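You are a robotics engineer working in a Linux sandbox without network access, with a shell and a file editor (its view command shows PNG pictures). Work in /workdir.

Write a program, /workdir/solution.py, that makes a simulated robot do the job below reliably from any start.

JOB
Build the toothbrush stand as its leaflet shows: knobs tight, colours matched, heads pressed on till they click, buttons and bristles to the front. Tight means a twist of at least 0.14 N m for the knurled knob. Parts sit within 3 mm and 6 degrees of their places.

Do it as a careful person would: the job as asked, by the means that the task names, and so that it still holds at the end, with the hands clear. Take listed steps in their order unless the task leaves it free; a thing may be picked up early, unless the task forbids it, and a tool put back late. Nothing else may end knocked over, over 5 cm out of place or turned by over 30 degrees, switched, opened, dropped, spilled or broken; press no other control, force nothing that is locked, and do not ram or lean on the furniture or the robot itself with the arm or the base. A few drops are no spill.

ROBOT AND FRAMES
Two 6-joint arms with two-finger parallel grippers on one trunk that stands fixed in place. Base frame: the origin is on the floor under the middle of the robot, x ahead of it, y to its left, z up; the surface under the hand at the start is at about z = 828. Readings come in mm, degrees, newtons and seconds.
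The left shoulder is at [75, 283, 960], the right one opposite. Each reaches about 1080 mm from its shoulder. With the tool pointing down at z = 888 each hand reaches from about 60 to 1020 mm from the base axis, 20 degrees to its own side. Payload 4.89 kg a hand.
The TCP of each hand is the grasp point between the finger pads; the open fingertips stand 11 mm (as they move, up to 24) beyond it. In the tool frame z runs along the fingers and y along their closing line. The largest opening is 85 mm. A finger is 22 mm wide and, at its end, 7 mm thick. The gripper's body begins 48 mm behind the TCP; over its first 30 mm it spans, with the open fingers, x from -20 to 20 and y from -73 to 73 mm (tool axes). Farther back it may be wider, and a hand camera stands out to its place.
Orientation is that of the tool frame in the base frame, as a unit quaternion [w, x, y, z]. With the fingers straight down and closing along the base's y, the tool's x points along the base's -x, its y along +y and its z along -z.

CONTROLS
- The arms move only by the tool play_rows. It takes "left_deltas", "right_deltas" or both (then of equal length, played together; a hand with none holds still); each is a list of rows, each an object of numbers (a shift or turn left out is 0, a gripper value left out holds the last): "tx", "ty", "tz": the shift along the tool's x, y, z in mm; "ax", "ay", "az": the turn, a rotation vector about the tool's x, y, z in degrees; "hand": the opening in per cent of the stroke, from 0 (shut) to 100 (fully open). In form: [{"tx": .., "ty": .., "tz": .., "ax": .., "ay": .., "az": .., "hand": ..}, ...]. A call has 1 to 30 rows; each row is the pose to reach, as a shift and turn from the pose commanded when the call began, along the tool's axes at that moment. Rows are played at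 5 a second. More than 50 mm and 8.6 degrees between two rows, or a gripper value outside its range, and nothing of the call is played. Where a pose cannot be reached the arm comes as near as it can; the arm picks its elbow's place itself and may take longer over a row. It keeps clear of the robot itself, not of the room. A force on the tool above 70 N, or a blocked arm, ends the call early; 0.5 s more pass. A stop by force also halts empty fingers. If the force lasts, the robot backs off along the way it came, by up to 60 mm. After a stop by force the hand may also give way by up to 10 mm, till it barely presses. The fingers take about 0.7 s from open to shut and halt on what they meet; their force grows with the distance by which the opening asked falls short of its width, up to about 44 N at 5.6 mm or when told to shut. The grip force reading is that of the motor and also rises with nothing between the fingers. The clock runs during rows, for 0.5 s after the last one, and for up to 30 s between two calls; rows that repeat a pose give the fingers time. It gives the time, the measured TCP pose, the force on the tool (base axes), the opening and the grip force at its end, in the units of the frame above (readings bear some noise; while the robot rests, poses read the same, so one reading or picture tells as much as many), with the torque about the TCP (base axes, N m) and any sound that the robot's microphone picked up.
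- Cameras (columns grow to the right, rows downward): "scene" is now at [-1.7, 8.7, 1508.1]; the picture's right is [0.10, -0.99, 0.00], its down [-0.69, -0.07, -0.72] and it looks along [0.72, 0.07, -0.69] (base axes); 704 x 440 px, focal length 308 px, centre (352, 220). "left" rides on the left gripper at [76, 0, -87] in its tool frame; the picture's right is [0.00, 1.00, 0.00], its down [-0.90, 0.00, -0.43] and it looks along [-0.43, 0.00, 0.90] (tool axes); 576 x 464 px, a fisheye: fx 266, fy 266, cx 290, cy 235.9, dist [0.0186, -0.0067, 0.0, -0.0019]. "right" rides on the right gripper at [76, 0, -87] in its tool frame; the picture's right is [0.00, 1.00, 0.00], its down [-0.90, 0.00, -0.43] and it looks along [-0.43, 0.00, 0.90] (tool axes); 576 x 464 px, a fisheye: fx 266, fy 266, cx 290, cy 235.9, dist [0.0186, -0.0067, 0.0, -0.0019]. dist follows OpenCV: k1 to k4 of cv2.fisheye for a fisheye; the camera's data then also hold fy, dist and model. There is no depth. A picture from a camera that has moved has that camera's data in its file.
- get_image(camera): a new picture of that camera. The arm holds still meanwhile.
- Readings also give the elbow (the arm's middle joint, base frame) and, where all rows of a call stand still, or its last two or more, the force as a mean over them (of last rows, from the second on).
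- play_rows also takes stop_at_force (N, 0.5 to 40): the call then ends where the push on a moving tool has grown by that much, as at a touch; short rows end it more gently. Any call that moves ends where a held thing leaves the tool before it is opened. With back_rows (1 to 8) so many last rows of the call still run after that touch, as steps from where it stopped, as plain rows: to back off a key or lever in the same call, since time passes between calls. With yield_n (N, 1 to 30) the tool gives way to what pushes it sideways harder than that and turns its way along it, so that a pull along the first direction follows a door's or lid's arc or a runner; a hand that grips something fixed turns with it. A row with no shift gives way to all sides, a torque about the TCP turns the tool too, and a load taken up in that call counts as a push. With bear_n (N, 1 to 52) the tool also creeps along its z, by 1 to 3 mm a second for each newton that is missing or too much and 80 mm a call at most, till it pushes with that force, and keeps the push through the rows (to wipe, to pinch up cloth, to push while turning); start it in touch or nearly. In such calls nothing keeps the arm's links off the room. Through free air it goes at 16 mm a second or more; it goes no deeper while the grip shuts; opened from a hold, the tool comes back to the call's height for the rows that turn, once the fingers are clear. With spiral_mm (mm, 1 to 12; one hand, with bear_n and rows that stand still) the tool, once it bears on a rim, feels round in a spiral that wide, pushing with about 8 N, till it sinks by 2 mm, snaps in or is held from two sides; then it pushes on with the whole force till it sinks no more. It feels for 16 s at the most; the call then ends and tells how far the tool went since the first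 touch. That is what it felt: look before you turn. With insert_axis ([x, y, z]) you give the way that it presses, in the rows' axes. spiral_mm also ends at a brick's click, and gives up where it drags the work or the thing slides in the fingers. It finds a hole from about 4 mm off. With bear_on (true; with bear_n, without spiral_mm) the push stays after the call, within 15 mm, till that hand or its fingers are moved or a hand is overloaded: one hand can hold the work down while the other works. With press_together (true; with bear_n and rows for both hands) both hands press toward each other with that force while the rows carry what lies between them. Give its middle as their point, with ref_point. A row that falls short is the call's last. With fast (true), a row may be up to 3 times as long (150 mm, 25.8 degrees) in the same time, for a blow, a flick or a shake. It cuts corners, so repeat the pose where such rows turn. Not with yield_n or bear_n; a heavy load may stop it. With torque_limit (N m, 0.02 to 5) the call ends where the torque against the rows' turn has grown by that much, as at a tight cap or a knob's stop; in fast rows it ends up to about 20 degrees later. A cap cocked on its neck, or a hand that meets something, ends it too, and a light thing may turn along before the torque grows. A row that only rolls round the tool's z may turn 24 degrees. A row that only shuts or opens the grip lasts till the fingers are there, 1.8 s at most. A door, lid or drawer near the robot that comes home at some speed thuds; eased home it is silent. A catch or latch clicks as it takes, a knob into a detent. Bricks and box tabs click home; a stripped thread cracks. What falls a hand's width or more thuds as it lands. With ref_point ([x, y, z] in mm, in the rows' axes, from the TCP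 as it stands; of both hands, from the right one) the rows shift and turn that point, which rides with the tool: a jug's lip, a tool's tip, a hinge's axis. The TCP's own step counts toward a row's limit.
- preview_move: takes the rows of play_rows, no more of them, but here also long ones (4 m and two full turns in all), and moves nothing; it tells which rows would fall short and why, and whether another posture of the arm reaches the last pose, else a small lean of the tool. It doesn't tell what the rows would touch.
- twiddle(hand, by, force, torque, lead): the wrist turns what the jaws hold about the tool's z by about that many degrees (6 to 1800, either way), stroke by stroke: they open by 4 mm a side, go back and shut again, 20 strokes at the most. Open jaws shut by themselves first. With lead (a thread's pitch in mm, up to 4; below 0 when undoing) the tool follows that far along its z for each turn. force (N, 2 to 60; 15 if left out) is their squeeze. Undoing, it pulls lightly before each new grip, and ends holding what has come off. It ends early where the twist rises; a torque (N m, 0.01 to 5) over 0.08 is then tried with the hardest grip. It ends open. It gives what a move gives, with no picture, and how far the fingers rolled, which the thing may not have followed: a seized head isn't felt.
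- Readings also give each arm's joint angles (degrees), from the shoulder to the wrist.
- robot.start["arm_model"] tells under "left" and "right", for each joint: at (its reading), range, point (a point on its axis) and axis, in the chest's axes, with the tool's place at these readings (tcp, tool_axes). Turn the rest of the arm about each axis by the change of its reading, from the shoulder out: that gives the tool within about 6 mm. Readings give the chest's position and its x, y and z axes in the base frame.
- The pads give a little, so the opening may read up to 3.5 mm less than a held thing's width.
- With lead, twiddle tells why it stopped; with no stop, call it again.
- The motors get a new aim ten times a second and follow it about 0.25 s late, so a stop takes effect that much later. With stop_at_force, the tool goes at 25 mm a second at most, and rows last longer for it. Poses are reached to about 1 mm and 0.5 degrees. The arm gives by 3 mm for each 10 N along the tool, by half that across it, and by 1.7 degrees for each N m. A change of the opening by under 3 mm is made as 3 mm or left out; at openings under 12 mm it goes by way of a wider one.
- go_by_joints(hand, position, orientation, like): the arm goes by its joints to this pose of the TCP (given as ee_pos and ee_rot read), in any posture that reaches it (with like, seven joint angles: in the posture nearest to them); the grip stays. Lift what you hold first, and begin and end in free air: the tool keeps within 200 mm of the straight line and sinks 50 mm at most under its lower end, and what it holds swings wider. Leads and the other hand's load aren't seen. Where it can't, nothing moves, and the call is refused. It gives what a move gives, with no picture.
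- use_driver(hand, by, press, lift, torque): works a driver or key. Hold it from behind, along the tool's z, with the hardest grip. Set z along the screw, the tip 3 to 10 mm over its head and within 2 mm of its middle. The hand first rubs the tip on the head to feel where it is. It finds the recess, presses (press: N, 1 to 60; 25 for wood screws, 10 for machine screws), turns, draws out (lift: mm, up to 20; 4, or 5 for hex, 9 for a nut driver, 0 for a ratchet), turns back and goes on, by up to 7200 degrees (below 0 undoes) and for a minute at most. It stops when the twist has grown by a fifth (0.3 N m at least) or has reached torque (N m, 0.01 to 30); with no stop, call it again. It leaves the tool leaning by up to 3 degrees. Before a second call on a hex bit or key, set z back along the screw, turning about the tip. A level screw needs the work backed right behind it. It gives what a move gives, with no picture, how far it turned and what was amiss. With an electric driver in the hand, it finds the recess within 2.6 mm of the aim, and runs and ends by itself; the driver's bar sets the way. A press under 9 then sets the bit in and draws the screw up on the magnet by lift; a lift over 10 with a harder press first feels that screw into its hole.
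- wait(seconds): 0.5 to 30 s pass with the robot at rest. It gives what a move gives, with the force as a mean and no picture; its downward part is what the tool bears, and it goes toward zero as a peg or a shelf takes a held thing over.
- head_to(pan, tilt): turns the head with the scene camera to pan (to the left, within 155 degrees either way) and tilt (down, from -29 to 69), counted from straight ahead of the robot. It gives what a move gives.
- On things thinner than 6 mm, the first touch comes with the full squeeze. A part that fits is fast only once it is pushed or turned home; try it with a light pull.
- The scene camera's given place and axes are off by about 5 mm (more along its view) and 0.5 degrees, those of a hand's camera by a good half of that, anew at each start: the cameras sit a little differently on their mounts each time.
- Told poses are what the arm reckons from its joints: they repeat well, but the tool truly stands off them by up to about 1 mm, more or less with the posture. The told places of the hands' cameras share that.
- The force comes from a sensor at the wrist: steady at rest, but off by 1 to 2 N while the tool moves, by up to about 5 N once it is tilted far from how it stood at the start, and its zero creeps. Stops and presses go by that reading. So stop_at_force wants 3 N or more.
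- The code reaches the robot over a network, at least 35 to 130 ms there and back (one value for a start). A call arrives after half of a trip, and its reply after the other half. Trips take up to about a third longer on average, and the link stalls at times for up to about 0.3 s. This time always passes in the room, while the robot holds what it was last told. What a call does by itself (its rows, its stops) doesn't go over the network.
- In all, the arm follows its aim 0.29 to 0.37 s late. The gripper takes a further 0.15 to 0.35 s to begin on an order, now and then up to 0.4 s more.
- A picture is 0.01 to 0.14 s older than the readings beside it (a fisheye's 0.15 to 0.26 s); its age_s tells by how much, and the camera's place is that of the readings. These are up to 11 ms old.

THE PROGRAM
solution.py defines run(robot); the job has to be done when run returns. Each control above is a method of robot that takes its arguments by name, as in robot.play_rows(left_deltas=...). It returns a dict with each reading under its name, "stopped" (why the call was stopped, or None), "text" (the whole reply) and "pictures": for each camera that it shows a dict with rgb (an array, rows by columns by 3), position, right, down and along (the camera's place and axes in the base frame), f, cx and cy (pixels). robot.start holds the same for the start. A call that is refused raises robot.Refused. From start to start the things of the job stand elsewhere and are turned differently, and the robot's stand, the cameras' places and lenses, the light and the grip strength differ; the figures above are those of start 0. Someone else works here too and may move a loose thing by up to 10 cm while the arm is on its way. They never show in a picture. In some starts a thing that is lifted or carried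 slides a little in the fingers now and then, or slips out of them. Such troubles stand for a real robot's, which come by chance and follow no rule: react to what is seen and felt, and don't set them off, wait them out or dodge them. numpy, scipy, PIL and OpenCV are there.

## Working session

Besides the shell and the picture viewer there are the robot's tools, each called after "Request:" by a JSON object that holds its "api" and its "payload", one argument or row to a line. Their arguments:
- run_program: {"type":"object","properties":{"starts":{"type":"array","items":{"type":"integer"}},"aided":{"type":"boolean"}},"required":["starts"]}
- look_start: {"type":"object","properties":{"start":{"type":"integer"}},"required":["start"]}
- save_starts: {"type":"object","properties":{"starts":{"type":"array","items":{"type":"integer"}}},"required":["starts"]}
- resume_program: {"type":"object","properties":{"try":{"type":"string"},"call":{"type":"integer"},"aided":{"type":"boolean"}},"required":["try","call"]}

Start 0 reads:
time: 0.0
left_ee_pos: [623.6, 348.3, 1093.8]
left_ee_rot: [0.0, 0.0, 1.0, 0.0]
left_contact_force: [0.0, 0.0, 0.0]
left_ft_torque: [0.0, 0.0, 0.0]
left_opening: 85.2
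left_gripper_force: 0.2
left_joint angles: [-6.4, 8.4, 0.0, 88.1, 96.6, 90.0, -6.4]
left_elbow: [123.1, 419.9, 1380.1]
right_ee_pos: [543.6, -136.6, 1165.4]
right_ee_rot: [0.0, 0.0, 1.0, 0.0]
right_contact_force: [0.0, 0.0, 0.0]
right_ft_torque: [0.0, 0.0, 0.0]
right_opening: 85.2
right_gripper_force: 0.0
right_joint angles: [16.5, 7.2, 0.0, 79.0, 86.2, 90.0, 16.5]
right_elbow: [109.1, -398.2, 1382.1]
chest position: [-0.0, 0.1, 960.0]
chest axes: [[1.0, -0.0002, 0.0], [0.0002, 1.0, 0.0], [0.0, 0.0, 1.0]]
head pan, tilt: [5.9, 44.0]
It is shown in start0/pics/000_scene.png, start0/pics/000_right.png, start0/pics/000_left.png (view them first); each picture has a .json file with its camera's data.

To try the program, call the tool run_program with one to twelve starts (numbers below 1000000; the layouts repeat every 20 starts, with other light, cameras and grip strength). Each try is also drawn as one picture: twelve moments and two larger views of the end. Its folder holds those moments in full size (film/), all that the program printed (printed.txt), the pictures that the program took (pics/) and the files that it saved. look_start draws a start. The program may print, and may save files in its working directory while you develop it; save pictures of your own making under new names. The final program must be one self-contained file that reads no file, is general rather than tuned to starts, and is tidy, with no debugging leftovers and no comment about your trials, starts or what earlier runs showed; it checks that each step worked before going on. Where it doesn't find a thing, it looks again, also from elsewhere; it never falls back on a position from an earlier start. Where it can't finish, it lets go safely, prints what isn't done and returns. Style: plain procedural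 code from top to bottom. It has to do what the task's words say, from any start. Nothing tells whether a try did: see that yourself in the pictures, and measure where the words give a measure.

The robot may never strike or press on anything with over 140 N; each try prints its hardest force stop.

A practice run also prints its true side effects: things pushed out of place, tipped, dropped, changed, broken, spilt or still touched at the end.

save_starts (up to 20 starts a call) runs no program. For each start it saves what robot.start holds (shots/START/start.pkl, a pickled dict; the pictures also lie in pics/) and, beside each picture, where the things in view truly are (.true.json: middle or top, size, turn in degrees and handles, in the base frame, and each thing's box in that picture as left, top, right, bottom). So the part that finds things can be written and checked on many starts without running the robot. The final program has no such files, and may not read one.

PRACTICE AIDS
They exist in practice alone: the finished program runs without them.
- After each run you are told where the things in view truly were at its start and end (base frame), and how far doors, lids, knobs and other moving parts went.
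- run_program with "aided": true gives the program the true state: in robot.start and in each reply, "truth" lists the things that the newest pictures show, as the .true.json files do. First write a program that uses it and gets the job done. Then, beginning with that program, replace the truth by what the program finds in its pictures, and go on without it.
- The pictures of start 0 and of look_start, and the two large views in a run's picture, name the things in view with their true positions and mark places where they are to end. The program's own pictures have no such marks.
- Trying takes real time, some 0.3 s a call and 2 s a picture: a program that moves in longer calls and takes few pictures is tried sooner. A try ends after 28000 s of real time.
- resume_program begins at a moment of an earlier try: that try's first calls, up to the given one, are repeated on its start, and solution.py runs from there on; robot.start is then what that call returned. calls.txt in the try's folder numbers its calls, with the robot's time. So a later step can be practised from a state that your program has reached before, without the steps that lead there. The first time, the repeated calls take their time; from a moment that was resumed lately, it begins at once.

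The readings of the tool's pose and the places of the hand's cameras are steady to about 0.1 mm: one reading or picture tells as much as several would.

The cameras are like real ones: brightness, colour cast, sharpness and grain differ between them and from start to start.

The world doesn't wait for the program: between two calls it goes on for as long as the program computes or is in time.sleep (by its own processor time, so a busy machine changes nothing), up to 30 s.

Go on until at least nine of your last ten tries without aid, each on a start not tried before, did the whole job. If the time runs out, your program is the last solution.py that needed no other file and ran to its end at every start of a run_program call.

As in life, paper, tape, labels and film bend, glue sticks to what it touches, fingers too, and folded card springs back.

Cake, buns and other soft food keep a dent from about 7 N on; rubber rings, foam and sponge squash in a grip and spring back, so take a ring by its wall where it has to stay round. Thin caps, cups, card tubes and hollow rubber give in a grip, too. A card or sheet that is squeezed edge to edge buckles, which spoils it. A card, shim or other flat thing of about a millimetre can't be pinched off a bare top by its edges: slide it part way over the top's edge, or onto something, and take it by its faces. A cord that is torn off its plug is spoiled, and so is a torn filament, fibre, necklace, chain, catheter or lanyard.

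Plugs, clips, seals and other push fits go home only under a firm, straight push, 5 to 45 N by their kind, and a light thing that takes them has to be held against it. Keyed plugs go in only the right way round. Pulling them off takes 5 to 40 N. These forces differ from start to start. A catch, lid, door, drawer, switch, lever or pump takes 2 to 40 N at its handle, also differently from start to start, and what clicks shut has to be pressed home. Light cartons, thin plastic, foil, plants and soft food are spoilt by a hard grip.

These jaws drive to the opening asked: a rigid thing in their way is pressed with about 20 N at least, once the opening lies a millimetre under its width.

```bash
cd /workdir; ls -laR . | head -50; cat start0/pics/*.json; nproc; python3 -c "import cv2, scipy, numpy; print(cv2.__version__, scipy.__version__, numpy.__version__)"
```

```text
.:
total 16
drwxr-xr-x  4 agent agent 4096 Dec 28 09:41 .
drwxr-xr-x 22 root  root  4096 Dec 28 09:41 ..
drwxr-xr-x  2 agent agent 4096 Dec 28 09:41 pics
drwxr-xr-x  3 agent agent 4096 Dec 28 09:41 start0

./pics:
total 8
drwxr-xr-x 2 agent agent 4096 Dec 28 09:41 .
drwxr-xr-x 4 agent agent 4096 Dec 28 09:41 ..

./start0:
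total 12
drwxr-xr-x 3 agent agent 4096 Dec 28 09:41 .
drwxr-xr-x 4 agent agent 4096 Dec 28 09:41 ..
drwxr-xr-x 2 agent agent 4096 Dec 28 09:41 pics

./start0/pics:
total 1208
drwxr-xr-x 2 agent agent   4096 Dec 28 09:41 .
drwxr-xr-x 3 agent agent   4096 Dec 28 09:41 ..
-rw-r--r-- 1 agent agent    267 Jan  1  1970 000_left.json
-rw-r--r-- 1 agent agent 376670 Jan  1  1970 000_left.png
-rw-r--r-- 1 agent agent    268 Jan  1  1970 000_right.json
-rw-r--r-- 1 agent agent 369711 Jan  1  1970 000_right.png
-rw-r--r-- 1 agent agent    193 Jan  1  1970 000_scene.json
-rw-r--r-- 1 agent agent 466086 Jan  1  1970 000_scene.png
{"position": [547.4, 348.8, 1180.8], "right": [0.0009, 1.0, 0.0006], "down": [0.9024, -0.0011, 0.4307], "along": [0.4307, 0.0001, -0.9024], "f": 266.0, "cx": 290.0, "cy": 235.9, "fy": 266.0, "dist": [0.0186, -0.0067, 0.0, -0.0019], "model": "fisheye", "age_s": 0.184}{"position": [467.7, -137.3, 1253.1], "right": [0.0008, 1.0, 0.0007], "down": [0.9026, -0.0011, 0.4304], "along": [0.4304, 0.0003, -0.9026], "f": 266.0, "cx": 290.0, "cy": 235.9, "fy": 266.0, "dist": [0.0186, -0.0067, 0.0, -0.0019], "model": "fisheye", "age_s": 0.193}{"position": [-1.7, 8.7, 1508.1], "right": [0.1027, -0.9947, 0.0], "down": [-0.6907, -0.0713, -0.7197], "along": [0.7158, 0.0739, -0.6943], "f": 307.9, "cx": 352.0, "cy": 220.0, "age_s": 0.044}2
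4.12.0 1.16.1 2.3.5
```

View /workdir/start0/pics/000_scene.png

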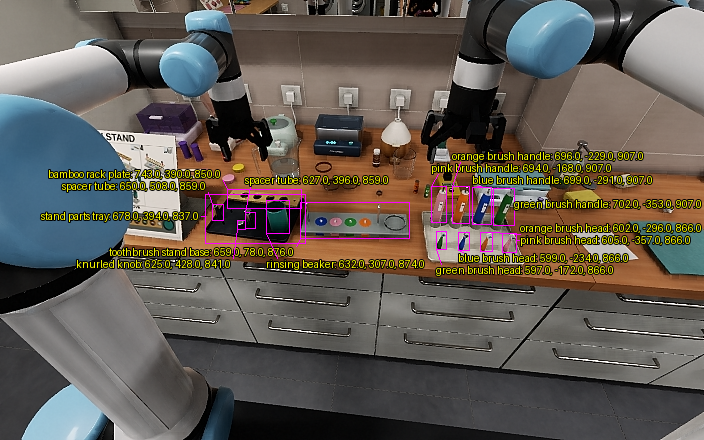

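View /workdir/start0/pics/000_left.png

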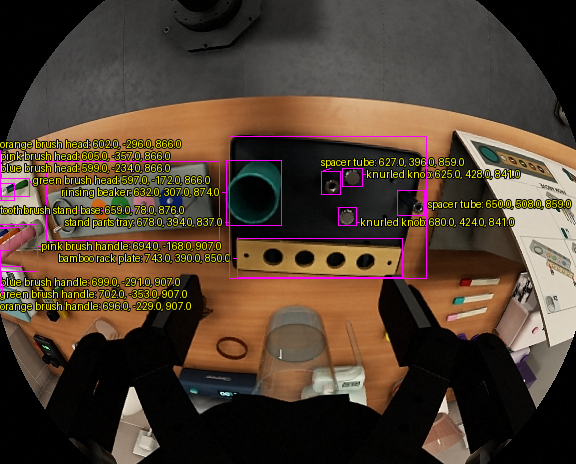

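View /workdir/start0/pics/000_right.png

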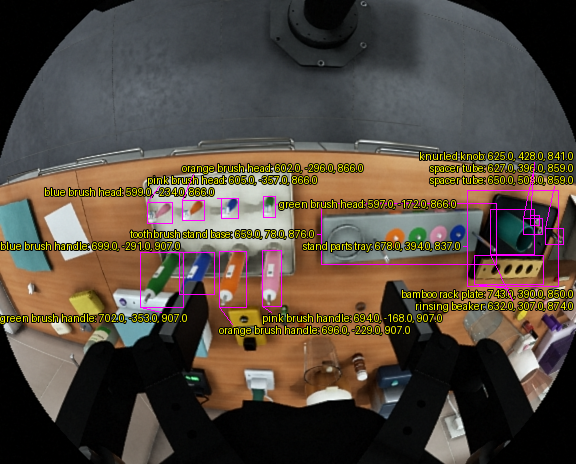

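Request:
{"api": "save_starts", "payload": {
  "starts": [0,1,2,3,4,5,6,7,8,9,10,11,12,13,14,15,16,17,18,19]
}}

```text
shots/0: start.pkl, pics/000_scene.true.json, pics/000_right.true.json, pics/000_left.true.json
shots/1: start.pkl, pics/000_scene.true.json, pics/000_right.true.json, pics/000_left.true.json
shots/2: start.pkl, pics/000_scene.true.json, pics/000_right.true.json, pics/000_left.true.json
shots/3: start.pkl, pics/000_scene.true.json, pics/000_right.true.json, pics/000_left.true.json
shots/4: start.pkl, pics/000_scene.true.json, pics/000_right.true.json, pics/000_left.true.json
shots/5: start.pkl, pics/000_scene.true.json, pics/000_right.true.json, pics/000_left.true.json
shots/6: start.pkl, pics/000_scene.true.json, pics/000_right.true.json, pics/000_left.true.json
shots/7: start.pkl, pics/000_scene.true.json, pics/000_right.true.json, pics/000_left.true.json
shots/8: start.pkl, pics/000_scene.true.json, pics/000_right.true.json, pics/000_left.true.json
shots/9: start.pkl, pics/000_scene.true.json, pics/000_right.true.json, pics/000_left.true.json
shots/10: start.pkl, pics/000_scene.true.json, pics/000_right.true.json, pics/000_left.true.json
shots/11: start.pkl, pics/000_scene.true.json, pics/000_right.true.json, pics/000_left.true.json
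shots/12: start.pkl, pics/000_scene.true.json, pics/000_right.true.json, pics/000_left.true.json
shots/13: start.pkl, pics/000_scene.true.json, pics/000_right.true.json, pics/000_left.true.json
shots/14: start.pkl, pics/000_scene.true.json, pics/000_right.true.json, pics/000_left.true.json
shots/15: start.pkl, pics/000_scene.true.json, pics/000_right.true.json, pics/000_left.true.json
shots/16: start.pkl, pics/000_scene.true.json, pics/000_right.true.json, pics/000_left.true.json
shots/17: start.pkl, pics/000_scene.true.json, pics/000_right.true.json, pics/000_left.true.json
shots/18: start.pkl, pics/000_scene.true.json, pics/000_right.true.json, pics/000_left.true.json
shots/19: start.pkl, pics/000_scene.true.json, pics/000_right.true.json, pics/000_left.true.json
```

Request:
{"api": "look_start", "payload": {
  "start": 1
}}

```text
time: 0.0
left_ee_pos: [657.2, 371.1, 1080.6]
left_ee_rot: [0.0, 0.0, 1.0, 0.0]
left_contact_force: [0.0, 0.0, 0.0]
left_ft_torque: [0.0, 0.0, 0.0]
left_opening: 85.2
left_gripper_force: 0.0
left_joint angles: [-8.3, 13.0, 0.0, 84.6, 97.6, 90.0, -8.3]
left_elbow: [155.0, 426.9, 1374.0]
right_ee_pos: [582.3, -196.3, 1104.2]
right_ee_rot: [0.001, 0.0, 1.0, 0.001]
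right_contact_force: [0.0, 0.0, 0.0]
right_ft_torque: [0.0, 0.0, 0.0]
right_opening: 85.2
right_gripper_force: 0.1
right_joint angles: [9.5, 8.3, 0.0, 86.7, 95.1, 90.0, 9.6]
right_elbow: [119.0, -402.8, 1381.1]
chest position: [0.1, 0.0, 960.0]
chest axes: [[1.0, -0.0002, 0.0], [0.0002, 1.0, 0.0], [0.0, 0.0, 1.0]]
head pan, tilt: [6.3, 32.8]
pictures: runs/002_start1/pics/000_scene.png, runs/002_start1/pics/000_right.png, runs/002_start1/pics/000_left.png
```

```bash
cd /workdir; cat shots/0/pics/000_scene.true.json; echo; ls shots/0/pics; python3 -c "
import pickle
s=pickle.load(open('shots/0/start.pkl','rb'))
for k,v in s.items():
    if k=='pictures':
        for c,p in v.items(): print(c,{a:(b if a!='rgb' else b.shape) for a,b in p.items()})
    else: print(k,repr(v))
"
```

```text
{"time_s": 0.0, "things": [{"name": "toothbrush stand base", "centre": [659.0, 78.0, 876.0], "size": [324.0, 90.0, 97.0], "yaw": -86.0, "tilt": 0, "foot_top_z": [828.0, 925.0], "box": [300, 202, 409, 238]}, {"name": "spacer tube", "centre": [650.0, 508.0, 859.0], "size": [15.0, 15.0, 55.0], "yaw": -160.0, "tilt": 0, "foot_top_z": [832.0, 887.0], "box": [212, 204, 223, 220]}, {"name": "spacer tube", "centre": [627.0, 396.0, 859.0], "size": [15.0, 15.0, 55.0], "yaw": 177.0, "tilt": 0, "foot_top_z": [832.0, 887.0], "box": [245, 212, 255, 228]}, {"name": "bamboo rack plate", "centre": [743.0, 390.0, 850.0], "size": [240.0, 48.0, 8.0], "yaw": -94.0, "tilt": 0, "foot_top_z": [846.0, 854.0], "box": [227, 189, 301, 208]}, {"name": "rinsing beaker", "centre": [632.0, 307.0, 874.0], "size": [56.0, 56.0, 85.0], "yaw": 148.0, "tilt": 0, "foot_top_z": [832.0, 917.0], "box": [266, 200, 289, 233]}, {"name": "blue brush handle", "centre": [699.0, -291.0, 907.0], "size": [26.0, 26.0, 150.0], "yaw": -88.0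, "tilt": 0, "foot_top_z": [832.0, 982.0], "box": [472, 187, 491, 224]}, {"name": "pink brush handle", "centre": [694.0, -168.0, 907.0], "size": [26.0, 26.0, 150.0], "yaw": -88.0, "tilt": 0, "foot_top_z": [832.0, 982.0], "box": [431, 186, 446, 222]}, {"name": "green brush handle", "centre": [702.0, -353.0, 907.0], "size": [26.0, 26.0, 150.0], "yaw": -88.0, "tilt": 0, "foot_top_z": [832.0, 982.0], "box": [493, 188, 514, 225]}, {"name": "orange brush handle", "centre": [696.0, -229.0, 907.0], "size": [26.0, 26.0, 150.0], "yaw": -88.0, "tilt": 0, "foot_top_z": [832.0, 982.0], "box": [452, 186, 469, 223]}, {"name": "knurled knob", "centre": [625.0, 428.0, 841.0], "size": [22.0, 22.0, 18.0], "yaw": -94.0, "tilt": 0, "foot_top_z": [832.0, 850.0], "box": [237, 220, 245, 229]}, {"name": "knurled knob", "centre": [680.0, 424.0, 841.0], "size": [22.0, 22.0, 18.0], "yaw": -94.0, "tilt": 0, "foot_top_z": [832.0, 850.0]}, {"name": "blue brush head", "centre": [599.0, -234.0, 866.0], "size": [14.0, 17.0, 68.0], "yaw": -88.0, "tilt": 0, "foot_top_z": [832.0, 900.0], "box": [458, 232, 469, 250]}, {"name": "pink brush head", "centre": [605.0, -357.0, 866.0], "size": [14.0, 17.0, 68.0], "yaw": -88.0, "tilt": 0, "foot_top_z": [832.0, 900.0], "box": [502, 233, 516, 252]}, {"name": "green brush head", "centre": [597.0, -172.0, 866.0], "size": [14.0, 17.0, 68.0], "yaw": -88.0, "tilt": 0, "foot_top_z": [832.0, 900.0], "box": [436, 231, 446, 249]}, {"name": "orange brush head", "centre": [602.0, -296.0, 866.0], "size": [14.0, 17.0, 68.0], "yaw": -88.0, "tilt": 0, "foot_top_z": [832.0, 900.0], "box": [480, 232, 492, 251]}, {"name": "stand parts tray", "centre": [678.0, 394.0, 837.0], "size": [260.0, 200.0, 18.0], "yaw": -94.0, "tilt": 0, "foot_top_z": [828.0, 846.0], "box": [205, 194, 305, 243]}]}
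000_left.json
000_left.png
000_left.true.json
000_right.json
000_right.png
000_right.true.json
000_scene.json
000_scene.png
000_scene.true.json
stopped None
text 'time: 0.0\nleft_ee_pos: [623.6, 348.3, 1093.8]\nleft_ee_rot: [0.0, 0.0, 1.0, 0.0]\nleft_contact_force: [0.0, 0.0, 0.0]\nleft_ft_torque: [0.0, 0.0, 0.0]\nleft_opening: 85.2\nleft_gripper_force: 0.2\nleft_joint angles: [-6.4, 8.4, 0.0, 88.1, 96.6, 90.0, -6.4]\nleft_elbow: [123.1, 419.9, 1380.1]\nright_ee_pos: [543.6, -136.6, 1165.4]\nright_ee_rot: [0.0, 0.0, 1.0, 0.0]\nright_contact_force: [0.0, 0.0, 0.0]\nright_ft_torque: [0.0, 0.0, 0.0]\nright_opening: 85.2\nright_gripper_force: 0.0\nright_joint angles: [16.5, 7.2, 0.0, 79.0, 86.2, 90.0, 16.5]\nright_elbow: [109.1, -398.2, 1382.1]\nchest position: [-0.0, 0.1, 960.0]\nchest axes: [[1.0, -0.0002, 0.0], [0.0002, 1.0, 0.0], [0.0, 0.0, 1.0]]\nhead pan, tilt: [5.9, 44.0]'
time 0.0
left_ee_pos [623.6, 348.3, 1093.8]
left_ee_rot [0.0, 0.0, 1.0, 0.0]
left_contact_force [0.0, 0.0, 0.0]
left_ft_torque [0.0, 0.0, 0.0]
left_opening 85.2
left_gripper_force 0.2
left_joint angles [-6.4, 8.4, 0.0, 88.1, 96.6, 90.0, -6.4]
left_elbow [123.1, 419.9, 1380.1]
right_ee_pos [543.6, -136.6, 1165.4]
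right_ee_rot [0.0, 0.0, 1.0, 0.0]
right_contact_force [0.0, 0.0, 0.0]
right_ft_torque [0.0, 0.0, 0.0]
right_opening 85.2
right_gripper_force 0.0
right_joint angles [16.5, 7.2, 0.0, 79.0, 86.2, 90.0, 16.5]
right_elbow [109.1, -398.2, 1382.1]
chest position [-0.0, 0.1, 960.0]
chest axes [[1.0, -0.0002, 0.0], [0.0002, 1.0, 0.0], [0.0, 0.0, 1.0]]
head pan, tilt [5.9, 44.0]
scene {'position': array([  -1.7,    8.7, 1508.1]), 'right': array([ 0.1027, -0.9947,  0.    ]), 'down': array([-0.6907, -0.0713, -0.7197]), 'along': array([ 0.7158,  0.0739, -0.6943]), 'f': 307.9, 'cx': 352.0, 'cy': 220.0, 'age_s': 0.044, 'rgb': (440, 704, 3)}
right {'position': array([ 467.7, -137.3, 1253.1]), 'right': array([8.e-04, 1.e+00, 7.e-04]), 'down': array([ 0.9026, -0.0011,  0.4304]), 'along': array([ 4.304e-01,  3.000e-04, -9.026e-01]), 'f': 266.0, 'cx': 290.0, 'cy': 235.9, 'fy': 266.0, 'dist': array([ 0.0186, -0.0067,  0.    , -0.0019]), 'model': 'fisheye', 'age_s': 0.193, 'rgb': (464, 576, 3)}
left {'position': array([ 547.4,  348.8, 1180.8]), 'right': array([9.e-04, 1.e+00, 6.e-04]), 'down': array([ 0.9024, -0.0011,  0.4307]), 'along': array([ 4.307e-01,  1.000e-04, -9.024e-01]), 'f': 266.0, 'cx': 290.0, 'cy': 235.9, 'fy': 266.0, 'dist': array([ 0.0186, -0.0067,  0.    , -0.0019]), 'model': 'fisheye', 'age_s': 0.184, 'rgb': (464, 576, 3)}
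arm_model {'left': {'at': [-6.43, 8.42, 0.0, 88.11, 96.56, 89.97, -6.44], 'range': [[-170.0, 170.0], [-95.0, 112.0], [0.0, 0.0], [2.0, 164.0], [-66.0, 273.0], [-170.0, 170.0], [-175.0, 175.0]], 'point': [[60.0, 420.0, 0.0], [75.5, 282.9, 0.0], [75.5, 282.9, 0.0], [122.6, 420.0, 420.4], [509.7, 463.6, 375.8], [523.9, 337.4, 375.8], [623.3, 348.6, 275.9]], 'axis': [[0.0, 0.0, -1.0], [-0.112, 0.9937, 0.0], [0.0, 0.0, 0.0], [-0.112, 0.9937, 0.0], [0.112, -0.9937, 0.0], [0.9937, 0.112, 0.0005], [-0.0006, 0.0005, 1.0]], 'slides': [False, False, False, False, False, False, False], 'tcp': [623.4, 348.5, 133.8], 'tool_axes': [[-1.0, 0.0001, -0.0006], [0.0001, 1.0, -0.0005], [0.0006, -0.0005, -1.0]]}, 'right': {'at': [16.55, 7.18, 0.0, 79.01, 86.19, 90.01, 16.55], 'range': [[-170.0, 170.0], [-95.0, 112.0], [0.0, 0.0], [2.0, 164.0], [-66.0, 273.0], [-170.0, 170.0], [-175.0, 175.0]], 'point': [[60.0, -420.0, 0.0], [20.7, -287.7, 0.0], [20.7, -287.7, 0.0], [108.9, -398.2, 421.7], [483.8, -286.8, 447.7], [447.7, -165.0, 447.7], [543.5, -136.6, 347.7]], 'axis': [[0.0, 0.0, 1.0], [-0.2848, 0.9586, 0.0], [0.0, 0.0, 0.0], [-0.2848, 0.9586, 0.0], [0.2848, -0.9586, 0.0], [-0.9586, -0.2848, -0.0001], [0.0001, -0.0002, -1.0]], 'slides': [False, False, False, False, False, False, False], 'tcp': [543.6, -136.6, 205.7], 'tool_axes': [[-1.0, 0.0, -0.0001], [0.0, 1.0, -0.0002], [0.0001, -0.0002, -1.0]]}}
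```

View /workdir/runs/002_start1/pics/000_scene.png

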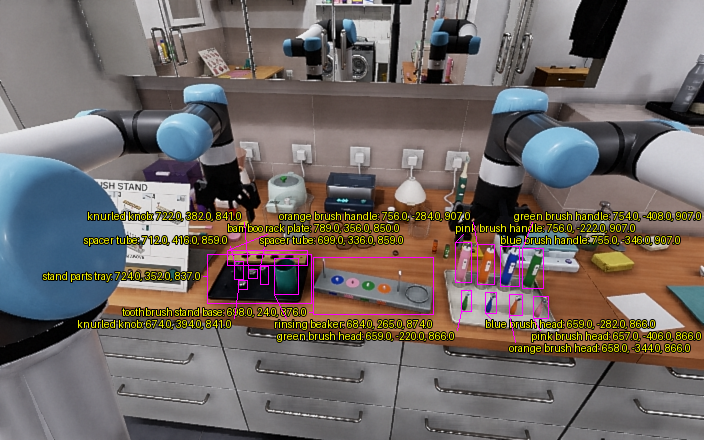

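```bash
cd /workdir; cat > dev_truth.py <<'E'
import json,pickle
for s in range(20):
    T={}
    for c in ['scene','left','right']:
        for t in json.load(open(f'shots/{s}/pics/000_{c}.true.json'))['things']:
            T[(t['name'],tuple(t['centre']))]=t
    st=pickle.load(open(f'shots/{s}/start.pkl','rb'))
    print('--',s,st['left_ee_pos'],st['right_ee_pos'],st['head pan, tilt'], st['chest position'])
    for k in sorted(T):
        t=T[k]; print('   ',t['name'],t['centre'],t['size'],t['yaw'],t['tilt'],{a:b for a,b in t.items() if a not in('name','centre','size','yaw','tilt','box')})
E
python3 dev_truth.py | head -120
```

```text
-- 0 [623.6, 348.3, 1093.8] [543.6, -136.6, 1165.4] [5.9, 44.0] [-0.0, 0.1, 960.0]
    bamboo rack plate [743.0, 390.0, 850.0] [240.0, 48.0, 8.0] -94.0 0 {'foot_top_z': [846.0, 854.0]}
    blue brush handle [699.0, -291.0, 907.0] [26.0, 26.0, 150.0] -88.0 0 {'foot_top_z': [832.0, 982.0]}
    blue brush head [599.0, -234.0, 866.0] [14.0, 17.0, 68.0] -88.0 0 {'foot_top_z': [832.0, 900.0]}
    green brush handle [702.0, -353.0, 907.0] [26.0, 26.0, 150.0] -88.0 0 {'foot_top_z': [832.0, 982.0]}
    green brush head [597.0, -172.0, 866.0] [14.0, 17.0, 68.0] -88.0 0 {'foot_top_z': [832.0, 900.0]}
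    knurled knob [625.0, 428.0, 841.0] [22.0, 22.0, 18.0] -94.0 0 {'foot_top_z': [832.0, 850.0]}
    knurled knob [680.0, 424.0, 841.0] [22.0, 22.0, 18.0] -94.0 0 {'foot_top_z': [832.0, 850.0]}
    orange brush handle [696.0, -229.0, 907.0] [26.0, 26.0, 150.0] -88.0 0 {'foot_top_z': [832.0, 982.0]}
    orange brush head [602.0, -296.0, 866.0] [14.0, 17.0, 68.0] -88.0 0 {'foot_top_z': [832.0, 900.0]}
    pink brush handle [694.0, -168.0, 907.0] [26.0, 26.0, 150.0] -88.0 0 {'foot_top_z': [832.0, 982.0]}
    pink brush head [605.0, -357.0, 866.0] [14.0, 17.0, 68.0] -88.0 0 {'foot_top_z': [832.0, 900.0]}
    rinsing beaker [632.0, 307.0, 874.0] [56.0, 56.0, 85.0] 148.0 0 {'foot_top_z': [832.0, 917.0]}
    spacer tube [627.0, 396.0, 859.0] [15.0, 15.0, 55.0] 177.0 0 {'foot_top_z': [832.0, 887.0]}
    spacer tube [650.0, 508.0, 859.0] [15.0, 15.0, 55.0] -160.0 0 {'foot_top_z': [832.0, 887.0]}
    stand parts tray [678.0, 394.0, 837.0] [260.0, 200.0, 18.0] -94.0 0 {'foot_top_z': [828.0, 846.0]}
    toothbrush stand base [659.0, 78.0, 876.0] [324.0, 90.0, 97.0] -86.0 0 {'foot_top_z': [828.0, 925.0]}
-- 1 [657.2, 371.1, 1080.6] [582.3, -196.3, 1104.2] [6.3, 32.8] [0.1, 0.0, 960.0]
    bamboo rack plate [789.0, 356.0, 850.0] [240.0, 48.0, 8.0] -87.0 0 {'foot_top_z': [846.0, 854.0]}
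    blue brush handle [755.0, -346.0, 907.0] [26.0, 26.0, 150.0] -91.0 0 {'foot_top_z': [832.0, 982.0]}
    blue brush head [659.0, -282.0, 866.0] [14.0, 17.0, 68.0] -91.0 0 {'foot_top_z': [832.0, 900.0]}
    green brush handle [754.0, -408.0, 907.0] [26.0, 26.0, 150.0] -91.0 0 {'foot_top_z': [832.0, 982.0]}
    green brush head [659.0, -220.0, 866.0] [14.0, 17.0, 68.0] -91.0 0 {'foot_top_z': [832.0, 900.0]}
    knurled knob [674.0, 394.0, 841.0] [22.0, 22.0, 18.0] 22.0 0 {'foot_top_z': [832.0, 850.0]}
    knurled knob [722.0, 382.0, 841.0] [22.0, 22.0, 18.0] -87.0 0 {'foot_top_z': [832.0, 850.0]}
    orange brush handle [756.0, -284.0, 907.0] [26.0, 26.0, 150.0] -91.0 0 {'foot_top_z': [832.0, 982.0]}
    orange brush head [658.0, -344.0, 866.0] [14.0, 17.0, 68.0] -91.0 0 {'foot_top_z': [832.0, 900.0]}
    pink brush handle [756.0, -222.0, 907.0] [26.0, 26.0, 150.0] -91.0 0 {'foot_top_z': [832.0, 982.0]}
    pink brush head [657.0, -406.0, 866.0] [14.0, 17.0, 68.0] -91.0 0 {'foot_top_z': [832.0, 900.0]}
    rinsing beaker [684.0, 265.0, 874.0] [56.0, 56.0, 85.0] 55.0 0 {'foot_top_z': [832.0, 917.0]}
    spacer tube [699.0, 336.0, 859.0] [15.0, 15.0, 55.0] -21.0 0 {'foot_top_z': [832.0, 887.0]}
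    spacer tube [712.0, 416.0, 859.0] [15.0, 15.0, 55.0] -11.0 0 {'foot_top_z': [832.0, 887.0]}
    stand parts tray [724.0, 352.0, 837.0] [260.0, 200.0, 18.0] -87.0 0 {'foot_top_z': [828.0, 846.0]}
    toothbrush stand base [698.0, 24.0, 876.0] [324.0, 90.0, 97.0] -98.0 0 {'foot_top_z': [828.0, 925.0]}
-- 2 [523.8, 199.3, 1128.1] [585.1, -263.1, 1170.3] [1.1, 39.3] [-0.1, -0.1, 960.0]
    bamboo rack plate [835.0, 358.0, 850.0] [240.0, 48.0, 8.0] -88.0 0 {'foot_top_z': [846.0, 854.0]}
    blue brush handle [810.0, -336.0, 907.0] [26.0, 26.0, 150.0] -92.0 0 {'foot_top_z': [832.0, 982.0]}
    blue brush head [715.0, -271.0, 866.0] [14.0, 17.0, 68.0] -92.0 0 {'foot_top_z': [832.0, 900.0]}
    green brush handle [808.0, -398.0, 907.0] [26.0, 26.0, 150.0] -92.0 0 {'foot_top_z': [832.0, 982.0]}
    green brush head [717.0, -209.0, 866.0] [14.0, 17.0, 68.0] -92.0 0 {'foot_top_z': [832.0, 900.0]}
    knurled knob [714.0, 383.0, 841.0] [22.0, 22.0, 18.0] -88.0 0 {'foot_top_z': [832.0, 850.0]}
    knurled knob [769.0, 385.0, 841.0] [22.0, 22.0, 18.0] -88.0 0 {'foot_top_z': [832.0, 850.0]}
    orange brush handle [812.0, -274.0, 907.0] [26.0, 26.0, 150.0] -92.0 0 {'foot_top_z': [832.0, 982.0]}
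    orange brush head [713.0, -333.0, 866.0] [14.0, 17.0, 68.0] -92.0 0 {'foot_top_z': [832.0, 900.0]}
    pink brush handle [813.0, -212.0, 907.0] [26.0, 26.0, 150.0] -92.0 0 {'foot_top_z': [832.0, 982.0]}
    pink brush head [711.0, -395.0, 866.0] [14.0, 17.0, 68.0] -92.0 0 {'foot_top_z': [832.0, 900.0]}
    rinsing beaker [713.0, 313.0, 874.0] [56.0, 56.0, 85.0] -47.0 0 {'foot_top_z': [832.0, 917.0]}
    spacer tube [696.0, 456.0, 859.0] [15.0, 15.0, 55.0] -92.0 0 {'foot_top_z': [832.0, 887.0]}
    spacer tube [777.0, 463.0, 859.0] [15.0, 15.0, 55.0] -164.0 0 {'foot_top_z': [832.0, 887.0]}
    toothbrush stand base [778.0, 24.0, 876.0] [324.0, 90.0, 97.0] -88.0 0 {'foot_top_z': [828.0, 925.0]}
    toothbrush tray [761.0, -304.0, 841.0] [260.0, 200.0, 26.0] -92.0 0 {'foot_top_z': [828.0, 854.0]}
-- 3 [589.3, 278.2, 1167.5] [551.4, -101.7, 1123.9] [4.1, 43.7] [-0.2, 0.2, 959.9]
    bamboo rack plate [682.0, 411.0, 850.0] [240.0, 48.0, 8.0] -86.0 0 {'foot_top_z': [846.0, 854.0]}
    blue brush handle [668.0, -275.0, 907.0] [26.0, 26.0, 150.0] -94.0 0 {'foot_top_z': [832.0, 982.0]}
    blue brush head [576.0, -207.0, 866.0] [14.0, 17.0, 68.0] -94.0 0 {'foot_top_z': [832.0, 900.0]}
    green brush handle [664.0, -337.0, 907.0] [26.0, 26.0, 150.0] -94.0 0 {'foot_top_z': [832.0, 982.0]}
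    green brush head [580.0, -145.0, 866.0] [14.0, 17.0, 68.0] -94.0 0 {'foot_top_z': [832.0, 900.0]}
    knurled knob [560.0, 432.0, 841.0] [22.0, 22.0, 18.0] -86.0 0 {'foot_top_z': [832.0, 850.0]}
    knurled knob [615.0, 436.0, 841.0] [22.0, 22.0, 18.0] -86.0 0 {'foot_top_z': [832.0, 850.0]}
    orange brush handle [672.0, -213.0, 907.0] [26.0, 26.0, 150.0] -94.0 0 {'foot_top_z': [832.0, 982.0]}
    orange brush head [571.0, -268.0, 866.0] [14.0, 17.0, 68.0] -94.0 0 {'foot_top_z': [832.0, 900.0]}
    pink brush handle [677.0, -152.0, 907.0] [26.0, 26.0, 150.0] -94.0 0 {'foot_top_z': [832.0, 982.0]}
    pink brush head [567.0, -330.0, 866.0] [14.0, 17.0, 68.0] -94.0 0 {'foot_top_z': [832.0, 900.0]}
    rinsing beaker [610.0, 336.0, 874.0] [56.0, 56.0, 85.0] 62.0 0 {'foot_top_z': [832.0, 917.0]}
    spacer tube [527.0, 470.0, 859.0] [15.0, 15.0, 55.0] 162.0 0 {'foot_top_z': [832.0, 887.0]}
    spacer tube [581.0, 507.0, 859.0] [15.0, 15.0, 55.0] -170.0 0 {'foot_top_z': [832.0, 887.0]}
    toothbrush stand base [663.0, 84.0, 876.0] [324.0, 90.0, 97.0] -100.0 0 {'foot_top_z': [828.0, 925.0]}
    toothbrush tray [620.0, -241.0, 841.0] [260.0, 200.0, 26.0] -94.0 0 {'foot_top_z': [828.0, 854.0]}
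-- 4 [591.1, 131.1, 1115.0] [387.9, -641.6, 1111.4] [-1.3, 36.7] [-0.0, -0.0, 960.1]
    bamboo rack plate [873.0, 252.0, 850.0] [240.0, 48.0, 8.0] -92.0 0 {'foot_top_z': [846.0, 854.0]}
    blue brush handle [871.0, -433.0, 907.0] [26.0, 26.0, 150.0] -88.0 0 {'foot_top_z': [832.0, 982.0]}
    blue brush head [773.0, -374.0, 866.0] [14.0, 17.0, 68.0] -88.0 0 {'foot_top_z': [832.0, 900.0]}
    green brush handle [873.0, -495.0, 907.0] [26.0, 26.0, 150.0] -88.0 0 {'foot_top_z': [832.0, 982.0]}
    green brush head [771.0, -312.0, 866.0] [14.0, 17.0, 68.0] -88.0 0 {'foot_top_z': [832.0, 900.0]}
    knurled knob [760.0, 266.0, 841.0] [22.0, 22.0, 18.0] -27.0 0 {'foot_top_z': [832.0, 850.0]}
    knurled knob [806.0, 270.0, 841.0] [22.0, 22.0, 18.0] 80.0 0 {'foot_top_z': [832.0, 850.0]}
    orange brush handle [869.0, -371.0, 907.0] [26.0, 26.0, 150.0] -88.0 0 {'foot_top_z': [832.0, 982.0]}
    orange brush head [774.0, -436.0, 866.0] [14.0, 17.0, 68.0] -88.0 0 {'foot_top_z': [832.0, 900.0]}
    pink brush handle [868.0, -309.0, 907.0] [26.0, 26.0, 150.0] -88.0 0 {'foot_top_z': [832.0, 982.0]}
    pink brush head [776.0, -498.0, 866.0] [14.0, 17.0, 68.0] -88.0 0 {'foot_top_z': [832.0, 900.0]}
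    rinsing beaker [781.0, 157.0, 874.0] [56.0, 56.0, 85.0] -8.0 0 {'foot_top_z': [832.0, 917.0]}
    spacer tube [723.0, 373.0, 859.0] [15.0, 15.0, 55.0] 148.0 0 {'foot_top_z': [832.0, 887.0]}
    spacer tube [784.0, 355.0, 859.0] [15.0, 15.0, 55.0] -117.0 0 {'foot_top_z': [832.0, 887.0]}
    stand parts tray [808.0, 254.0, 837.0] [260.0, 200.0, 18.0] -92.0 0 {'foot_top_z': [828.0, 846.0]}
    toothbrush stand base [840.0, -65.0, 876.0] [324.0, 90.0, 97.0] -97.0 0 {'foot_top_z': [828.0, 925.0]}
-- 5 [605.1, 366.6, 1085.9] [548.4, -116.2, 1104.5] [5.2, 39.7] [0.1, 0.0, 959.9]
    bamboo rack plate [813.0, 408.0, 850.0] [240.0, 48.0, 8.0] -87.0 0 {'foot_top_z': [846.0, 854.0]}
    blue brush handle [814.0, -271.0, 907.0] [26.0, 26.0, 150.0] -90.0 0 {'foot_top_z': [832.0, 982.0]}
    blue brush head [717.0, -209.0, 866.0] [14.0, 17.0, 68.0] -90.0 0 {'foot_top_z': [832.0, 900.0]}
    green brush handle [814.0, -333.0, 907.0] [26.0, 26.0, 150.0] -90.0 0 {'foot_top_z': [832.0, 982.0]}
    green brush head [717.0, -147.0, 866.0] [14.0, 17.0, 68.0] -90.0 0 {'foot_top_z': [832.0, 900.0]}
    knurled knob [692.0, 431.0, 841.0] [22.0, 22.0, 18.0] -87.0 0 {'foot_top_z': [832.0, 850.0]}
    knurled knob [739.0, 429.0, 841.0] [22.0, 22.0, 18.0] -105.0 0 {'foot_top_z': [832.0, 850.0]}
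    orange brush handle [814.0, -209.0, 907.0] [26.0, 26.0, 150.0] -90.0 0 {'foot_top_z': [832.0, 982.0]}
    orange brush head [717.0, -271.0, 866.0] [14.0, 17.0, 68.0] -90.0 0 {'foot_top_z': [832.0, 900.0]}
    pink brush handle [814.0, -147.0, 907.0] [26.0, 26.0, 150.0] -90.0 0 {'foot_top_z': [832.0, 982.0]}
    pink brush head [717.0, -333.0, 866.0] [14.0, 17.0, 68.0] -90.0 0 {'foot_top_z': [832.0, 900.0]}
    rinsing beaker [694.0, 362.0, 874.0] [56.0, 56.0, 85.0] 88.0 0 {'foot_top_z': [832.0, 917.0]}
    spacer tube [689.0, 491.0, 859.0] [15.0, 15.0, 55.0] -87.0 0 {'foot_top_z': [832.0, 887.0]}
    spacer tube [758.0, 470.0, 859.0] [15.0, 15.0, 55.0] 120.0 0 {'foot_top_z': [832.0, 887.0]}
    stand parts tray [748.0, 404.0, 837.0] [260.0, 200.0, 18.0] -87.0 0 {'foot_top_z': [828.0, 846.0]}
    toothbrush stand base [764.0, 83.0, 876.0] [324.0, 90.0, 97.0] 80.0 0 {'foot_top_z': [828.0, 925.0]}
-- 6 [518.0, 213.2, 1079.2] [534.5, -168.6, 1150.6] [-3.8, 41.2] [-0.0, -0.2, 960.0]
    bamboo rack plate [779.0, 350.0, 850.0] [240.0, 48.0, 8.0] -90.0 0 {'foot_top_z': [846.0, 854.0]}
    blue brush handle [774.0, -343.0, 907.0] [26.0, 26.0, 150.0] -92.0 0 {'foot_top_z': [832.0, 982.0]}
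    blue brush head [679.0, -278.0, 866.0] [14.0, 17.0, 68.0] -92.0 0 {'foot_top_z': [832.0, 900.0]}
    green brush handle [772.0, -405.0, 907.0] [26.0, 26.0, 150.0] -92.0 0 {'foot_top_z': [832.0, 982.0]}
    green brush head [681.0, -216.0, 866.0] [14.0, 17.0, 68.0] -92.0 0 {'foot_top_z': [832.0, 900.0]}
    knurled knob [659.0, 380.0, 841.0] [22.0, 22.0, 18.0] -90.0 0 {'foot_top_z': [832.0, 850.0]}
    knurled knob [714.0, 380.0, 841.0] [22.0, 22.0, 18.0] -90.0 0 {'foot_top_z': [832.0, 850.0]}
    orange brush handle [776.0, -281.0, 907.0] [26.0, 26.0, 150.0] -92.0 0 {'foot_top_z': [832.0, 982.0]}
    orange brush head [677.0, -340.0, 866.0] [14.0, 17.0, 68.0] -92.0 0 {'foot_top_z': [832.0, 900.0]}
    pink brush handle [778.0, -219.0, 907.0] [26.0, 26.0, 150.0] -92.0 0 {'foot_top_z': [832.0, 982.0]}
    pink brush head [675.0, -402.0, 866.0] [14.0, 17.0, 68.0] -92.0 0 {'foot_top_z': [832.0, 900.0]}
    rinsing beaker [646.0, 272.0, 874.0] [56.0, 56.0, 85.0] -174.0 0 {'foot_top_z': [832.0, 917.0]}
    spacer tube [626.0, 415.0, 859.0] [15.0, 15.0, 55.0] -129.0 0 {'foot_top_z': [832.0, 887.0]}
    spacer tube [644.0, 333.0, 859.0] [15.0, 15.0, 55.0] 118.0 0 {'foot_top_z': [832.0, 887.0]}
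    stand parts tray [714.0, 350.0, 837.0] [260.0, 200.0, 18.0] -90.0 0 {'foot_top_z': [828.0, 846.0]}
    toothbrush stand base [717.0, 39.0, 876.0] [324.0, 90.0, 97.0] 61.0 0 {'foot_top_z': [828.0, 925.0]}
-- 7 [579.2, 268.3, 1157.5] [524.0, -199.1, 1173.8] [4.3, 44.3] [-0.1, -0.1, 960.0]Traceback (most recent call last):
  File "/workdir/dev_truth.py", line 10, in <module>
    t=T[k]; print('   ',t['name'],t['centre'],t['size'],t['yaw'],t['tilt'],{a:b for a,b in t.items() if a not in('name','centre','size','yaw','tilt','box')})
            ~~~~~^^^^^^^^^^^^^^^^^^^^^^^^^^^^^^^^^^^^^^^^^^^^^^^^^^^^^^^^^^^^^^^^^^^^^^^^^^^^^^^^^^^^^^^^^^^^^^^^^^^^^^^^^^^^^^^^^^^^^^^^^^^^^^^^^^^^^^^^^^^^
BrokenPipeError: [Errno 32] Broken pipe
```

```bash
cd /workdir; mkdir -p v; python3 -c "
import cv2,numpy as np
ims=[cv2.imread(f'shots/{s}/pics/000_scene.png') for s in range(20)]
for k in range(0,20,6):
    g=ims[k:k+6]
    while len(g)<6: g.append(g[0]*0)
    cv2.imwrite(f'v/sc{k}.png',np.vstack([np.hstack(g[i:i+2]) for i in (0,2,4)]))
"
```

```text
(no output)
```

```bash
cd /workdir; cat > dev_truth2.py <<'E'
import json,pickle,numpy as np
def load(s):
    T={}
    for c in ['scene','left','right']:
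        for t in json.load(open(f'shots/{s}/pics/000_{c}.true.json'))['things']:
            T[(t['name'],tuple(t['centre']))]=t
    return [T[k] for k in sorted(T)]
if __name__=='__main__':
  for s in range(20):
    T=load(s)
    st=pickle.load(open(f'shots/{s}/start.pkl','rb'))
    out=[f'{s:2d}']
    for t in T:
        n=t['name']
        if 'brush h' in n and not n.startswith('pink'): continue
        ab={'bamboo rack plate':'PL','knurled knob':'K','rinsing beaker':'BK','spacer tube':'S','stand parts tray':'TR','toothbrush stand base':'BASE','toothbrush tray':'TT','pink brush handle':'pH','pink brush head':'ph'}.get(n,n)
        out.append(f"{ab}({t['centre'][0]:.0f},{t['centre'][1]:.0f}"+(f",y{t['yaw']:.0f}" if ab in('PL','BASE','pH','ph') else '')+(f",T{t['tilt']}" if t['tilt'] else '')+')')
    print(' '.join(out))
    print('     ',[ (t['name'][:2]+t['name'][-3:]) for t in sorted([t for t in T if 'brush h' in t['name']],key=lambda t:(t['name'][-1],t['centre'][1]))], set((t['name'].split()[-1],tuple(t['size']),tuple(t['foot_top_z'])) for t in T) if s in (0,7,13) else '')
E
python3 dev_truth2.py
```

```text
 0 PL(743,390,y-94) K(625,428) K(680,424) pH(694,-168,y-88) ph(605,-357,y-88) BK(632,307) S(627,396) S(650,508) TR(678,394) BASE(659,78,y-86)
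      ['piead', 'oread', 'blead', 'gread', 'grdle', 'bldle', 'ordle', 'pidle'] {('knob', (22.0, 22.0, 18.0), (832.0, 850.0)), ('beaker', (56.0, 56.0, 85.0), (832.0, 917.0)), ('plate', (240.0, 48.0, 8.0), (846.0, 854.0)), ('tube', (15.0, 15.0, 55.0), (832.0, 887.0)), ('head', (14.0, 17.0, 68.0), (832.0, 900.0)), ('handle', (26.0, 26.0, 150.0), (832.0, 982.0)), ('tray', (260.0, 200.0, 18.0), (828.0, 846.0)), ('base', (324.0, 90.0, 97.0), (828.0, 925.0))}
 1 PL(789,356,y-87) K(674,394) K(722,382) pH(756,-222,y-91) ph(657,-406,y-91) BK(684,265) S(699,336) S(712,416) TR(724,352) BASE(698,24,y-98)
      ['piead', 'oread', 'blead', 'gread', 'grdle', 'bldle', 'ordle', 'pidle'] 
 2 PL(835,358,y-88) K(714,383) K(769,385) pH(813,-212,y-92) ph(711,-395,y-92) BK(713,313) S(696,456) S(777,463) BASE(778,24,y-88) TT(761,-304)
      ['piead', 'oread', 'blead', 'gread', 'grdle', 'bldle', 'ordle', 'pidle'] 
 3 PL(682,411,y-86) K(560,432) K(615,436) pH(677,-152,y-94) ph(567,-330,y-94) BK(610,336) S(527,470) S(581,507) BASE(663,84,y-100) TT(620,-241)
      ['piead', 'oread', 'blead', 'gread', 'grdle', 'bldle', 'ordle', 'pidle'] 
 4 PL(873,252,y-92) K(760,266) K(806,270) pH(868,-309,y-88) ph(776,-498,y-88) BK(781,157) S(723,373) S(784,355) TR(808,254) BASE(840,-65,y-97)
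      ['piead', 'oread', 'blead', 'gread', 'grdle', 'bldle', 'ordle', 'pidle'] 
 5 PL(813,408,y-87) K(692,431) K(739,429) pH(814,-147,y-90) ph(717,-333,y-90) BK(694,362) S(689,491) S(758,470) TR(748,404) BASE(764,83,y80)
      ['piead', 'oread', 'blead', 'gread', 'grdle', 'bldle', 'ordle', 'pidle'] 
 6 PL(779,350,y-90) K(659,380) K(714,380) pH(778,-219,y-92) ph(675,-402,y-92) BK(646,272) S(626,415) S(644,333) TR(714,350) BASE(717,39,y61)
      ['piead', 'oread', 'blead', 'gread', 'grdle', 'bldle', 'ordle', 'pidle'] 
 7 PL(728,347,y-93) K(619,391) K(669,399) pH(724,-200,y-89) ph(630,-387,y-89) BK(600,257) S(612,459) S(655,314) TR(663,350) BASE(654,28,y-95)
      ['piead', 'oread', 'blead', 'gread', 'grdle', 'bldle', 'ordle', 'pidle'] {('knob', (22.0, 22.0, 18.0), (832.0, 850.0)), ('beaker', (56.0, 56.0, 85.0), (832.0, 917.0)), ('plate', (240.0, 48.0, 8.0), (846.0, 854.0)), ('tube', (15.0, 15.0, 55.0), (832.0, 887.0)), ('head', (14.0, 17.0, 68.0), (832.0, 900.0)), ('handle', (26.0, 26.0, 150.0), (832.0, 982.0)), ('tray', (260.0, 200.0, 18.0), (828.0, 846.0)), ('base', (324.0, 90.0, 97.0), (828.0, 925.0))}
 8 PL(730,320,y-85) K(608,340) K(663,345) pH(716,-259,y-96) ph(599,-433,y-96) BK(633,233) S(586,298) S(593,428) BASE(658,-12,y-87) TT(656,-346)
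      ['piead', 'oread', 'blead', 'gread', 'grdle', 'bldle', 'ordle', 'pidle'] 
 9 PL(779,350,y-90) K(659,380) K(714,380) pH(740,-206,y-89) ph(648,-394,y-89) BK(666,314) S(626,422) S(674,419) TR(714,350) BASE(678,32,y-91)
      ['piead', 'oread', 'blead', 'gread', 'grdle', 'bldle', 'ordle', 'pidle'] 
10 PL(775,403,y-90) K(655,432) K(710,433) pH(773,-167,y-95) ph(661,-345,y-95) BK(679,312) S(624,465) S(716,520) TR(710,403) BASE(697,88,y-90)
      ['piead', 'oread', 'blead', 'gread', 'grdle', 'bldle', 'ordle', 'pidle'] 
11 PL(826,289,y-94) K(709,328) K(764,324) pH(812,-275,y-90) ph(714,-460,y-90) BK(726,232) S(680,395) S(730,406) BASE(775,-31,y-92) TT(761,-368)
      ['piead', 'oread', 'blead', 'gread', 'grdle', 'bldle', 'ordle', 'pidle'] 
12 PL(685,343,y-94) K(568,382) K(623,378) pH(671,-205,y-90) ph(574,-390,y-90) BK(555,261) S(599,324) S(625,285) BASE(643,29,y-84) TT(621,-298)
      ['piead', 'oread', 'blead', 'gread', 'grdle', 'bldle', 'ordle', 'pidle'] 
13 PL(795,460,y-90) K(675,490) K(730,490) pH(756,-117,y-94) ph(648,-297,y-94) BK(690,365) S(632,546) S(647,439) BASE(738,121,y-86) TT(700,-207)
      ['piead', 'oread', 'blead', 'gread', 'grdle', 'bldle', 'ordle', 'pidle'] {('knob', (22.0, 22.0, 18.0), (832.0, 850.0)), ('beaker', (56.0, 56.0, 85.0), (832.0, 917.0)), ('tube', (15.0, 15.0, 55.0), (833.0, 888.0)), ('tray', (260.0, 200.0, 26.0), (828.0, 854.0)), ('plate', (240.0, 48.0, 8.0), (846.0, 854.0)), ('tube', (15.0, 15.0, 55.0), (832.0, 887.0)), ('head', (14.0, 17.0, 68.0), (832.0, 900.0)), ('handle', (26.0, 26.0, 150.0), (832.0, 982.0)), ('base', (324.0, 90.0, 97.0), (828.0, 925.0))}
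14 PL(743,356,y-92) K(606,390) K(679,388) pH(714,-197,y-90) ph(617,-383,y-90) BK(646,294) S(588,278) S(621,439) BASE(667,31,y-101) TT(664,-290)
      ['piead', 'oread', 'blead', 'gread', 'grdle', 'bldle', 'ordle', 'pidle'] 
15 PL(717,344,y-94) K(599,383) K(654,379) pH(714,-197,y-90) ph(617,-383,y-90) BK(646,277) S(569,345) S(586,459) BASE(679,28,y-87) TT(664,-290)
      ['piead', 'oread', 'blead', 'gread', 'grdle', 'bldle', 'ordle', 'pidle'] 
16 PL(744,352,y-92) K(625,386) K(680,384) pH(714,-197,y-90) ph(617,-383,y-90) BK(647,291) S(658,464) S(691,348) BASE(741,22,y-87) TT(664,-290)
      ['piead', 'oread', 'blead', 'gread', 'grdle', 'bldle', 'ordle', 'pidle'] 
17 PL(731,346,y-99) K(600,412) K(674,404) pH(709,-209,y-84) ph(631,-403,y-84) BK(594,311) S(626,454) S(668,351) TR(666,356) BASE(656,17,y128)
      ['piead', 'oread', 'blead', 'gread', 'grdle', 'bldle', 'ordle', 'pidle'] 
18 PL(730,296,y-95) K(613,336) K(668,332) pH(717,-252,y-93) ph(609,-432,y-93) BK(617,245) S(639,404) S(681,366) TR(665,302) BASE(729,-23,y100)
      ['piead', 'oread', 'blead', 'gread', 'grdle', 'bldle', 'ordle', 'pidle'] 
19 PL(784,415,y-86) K(662,436) K(717,440) pH(768,-156,y-93) ph(661,-337,y-93) BK(714,376) S(646,400) S(653,287) BASE(756,86,y-89) TT(713,-246)
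      ['piead', 'oread', 'blead', 'gread', 'grdle', 'bldle', 'ordle', 'pidle'] 
```

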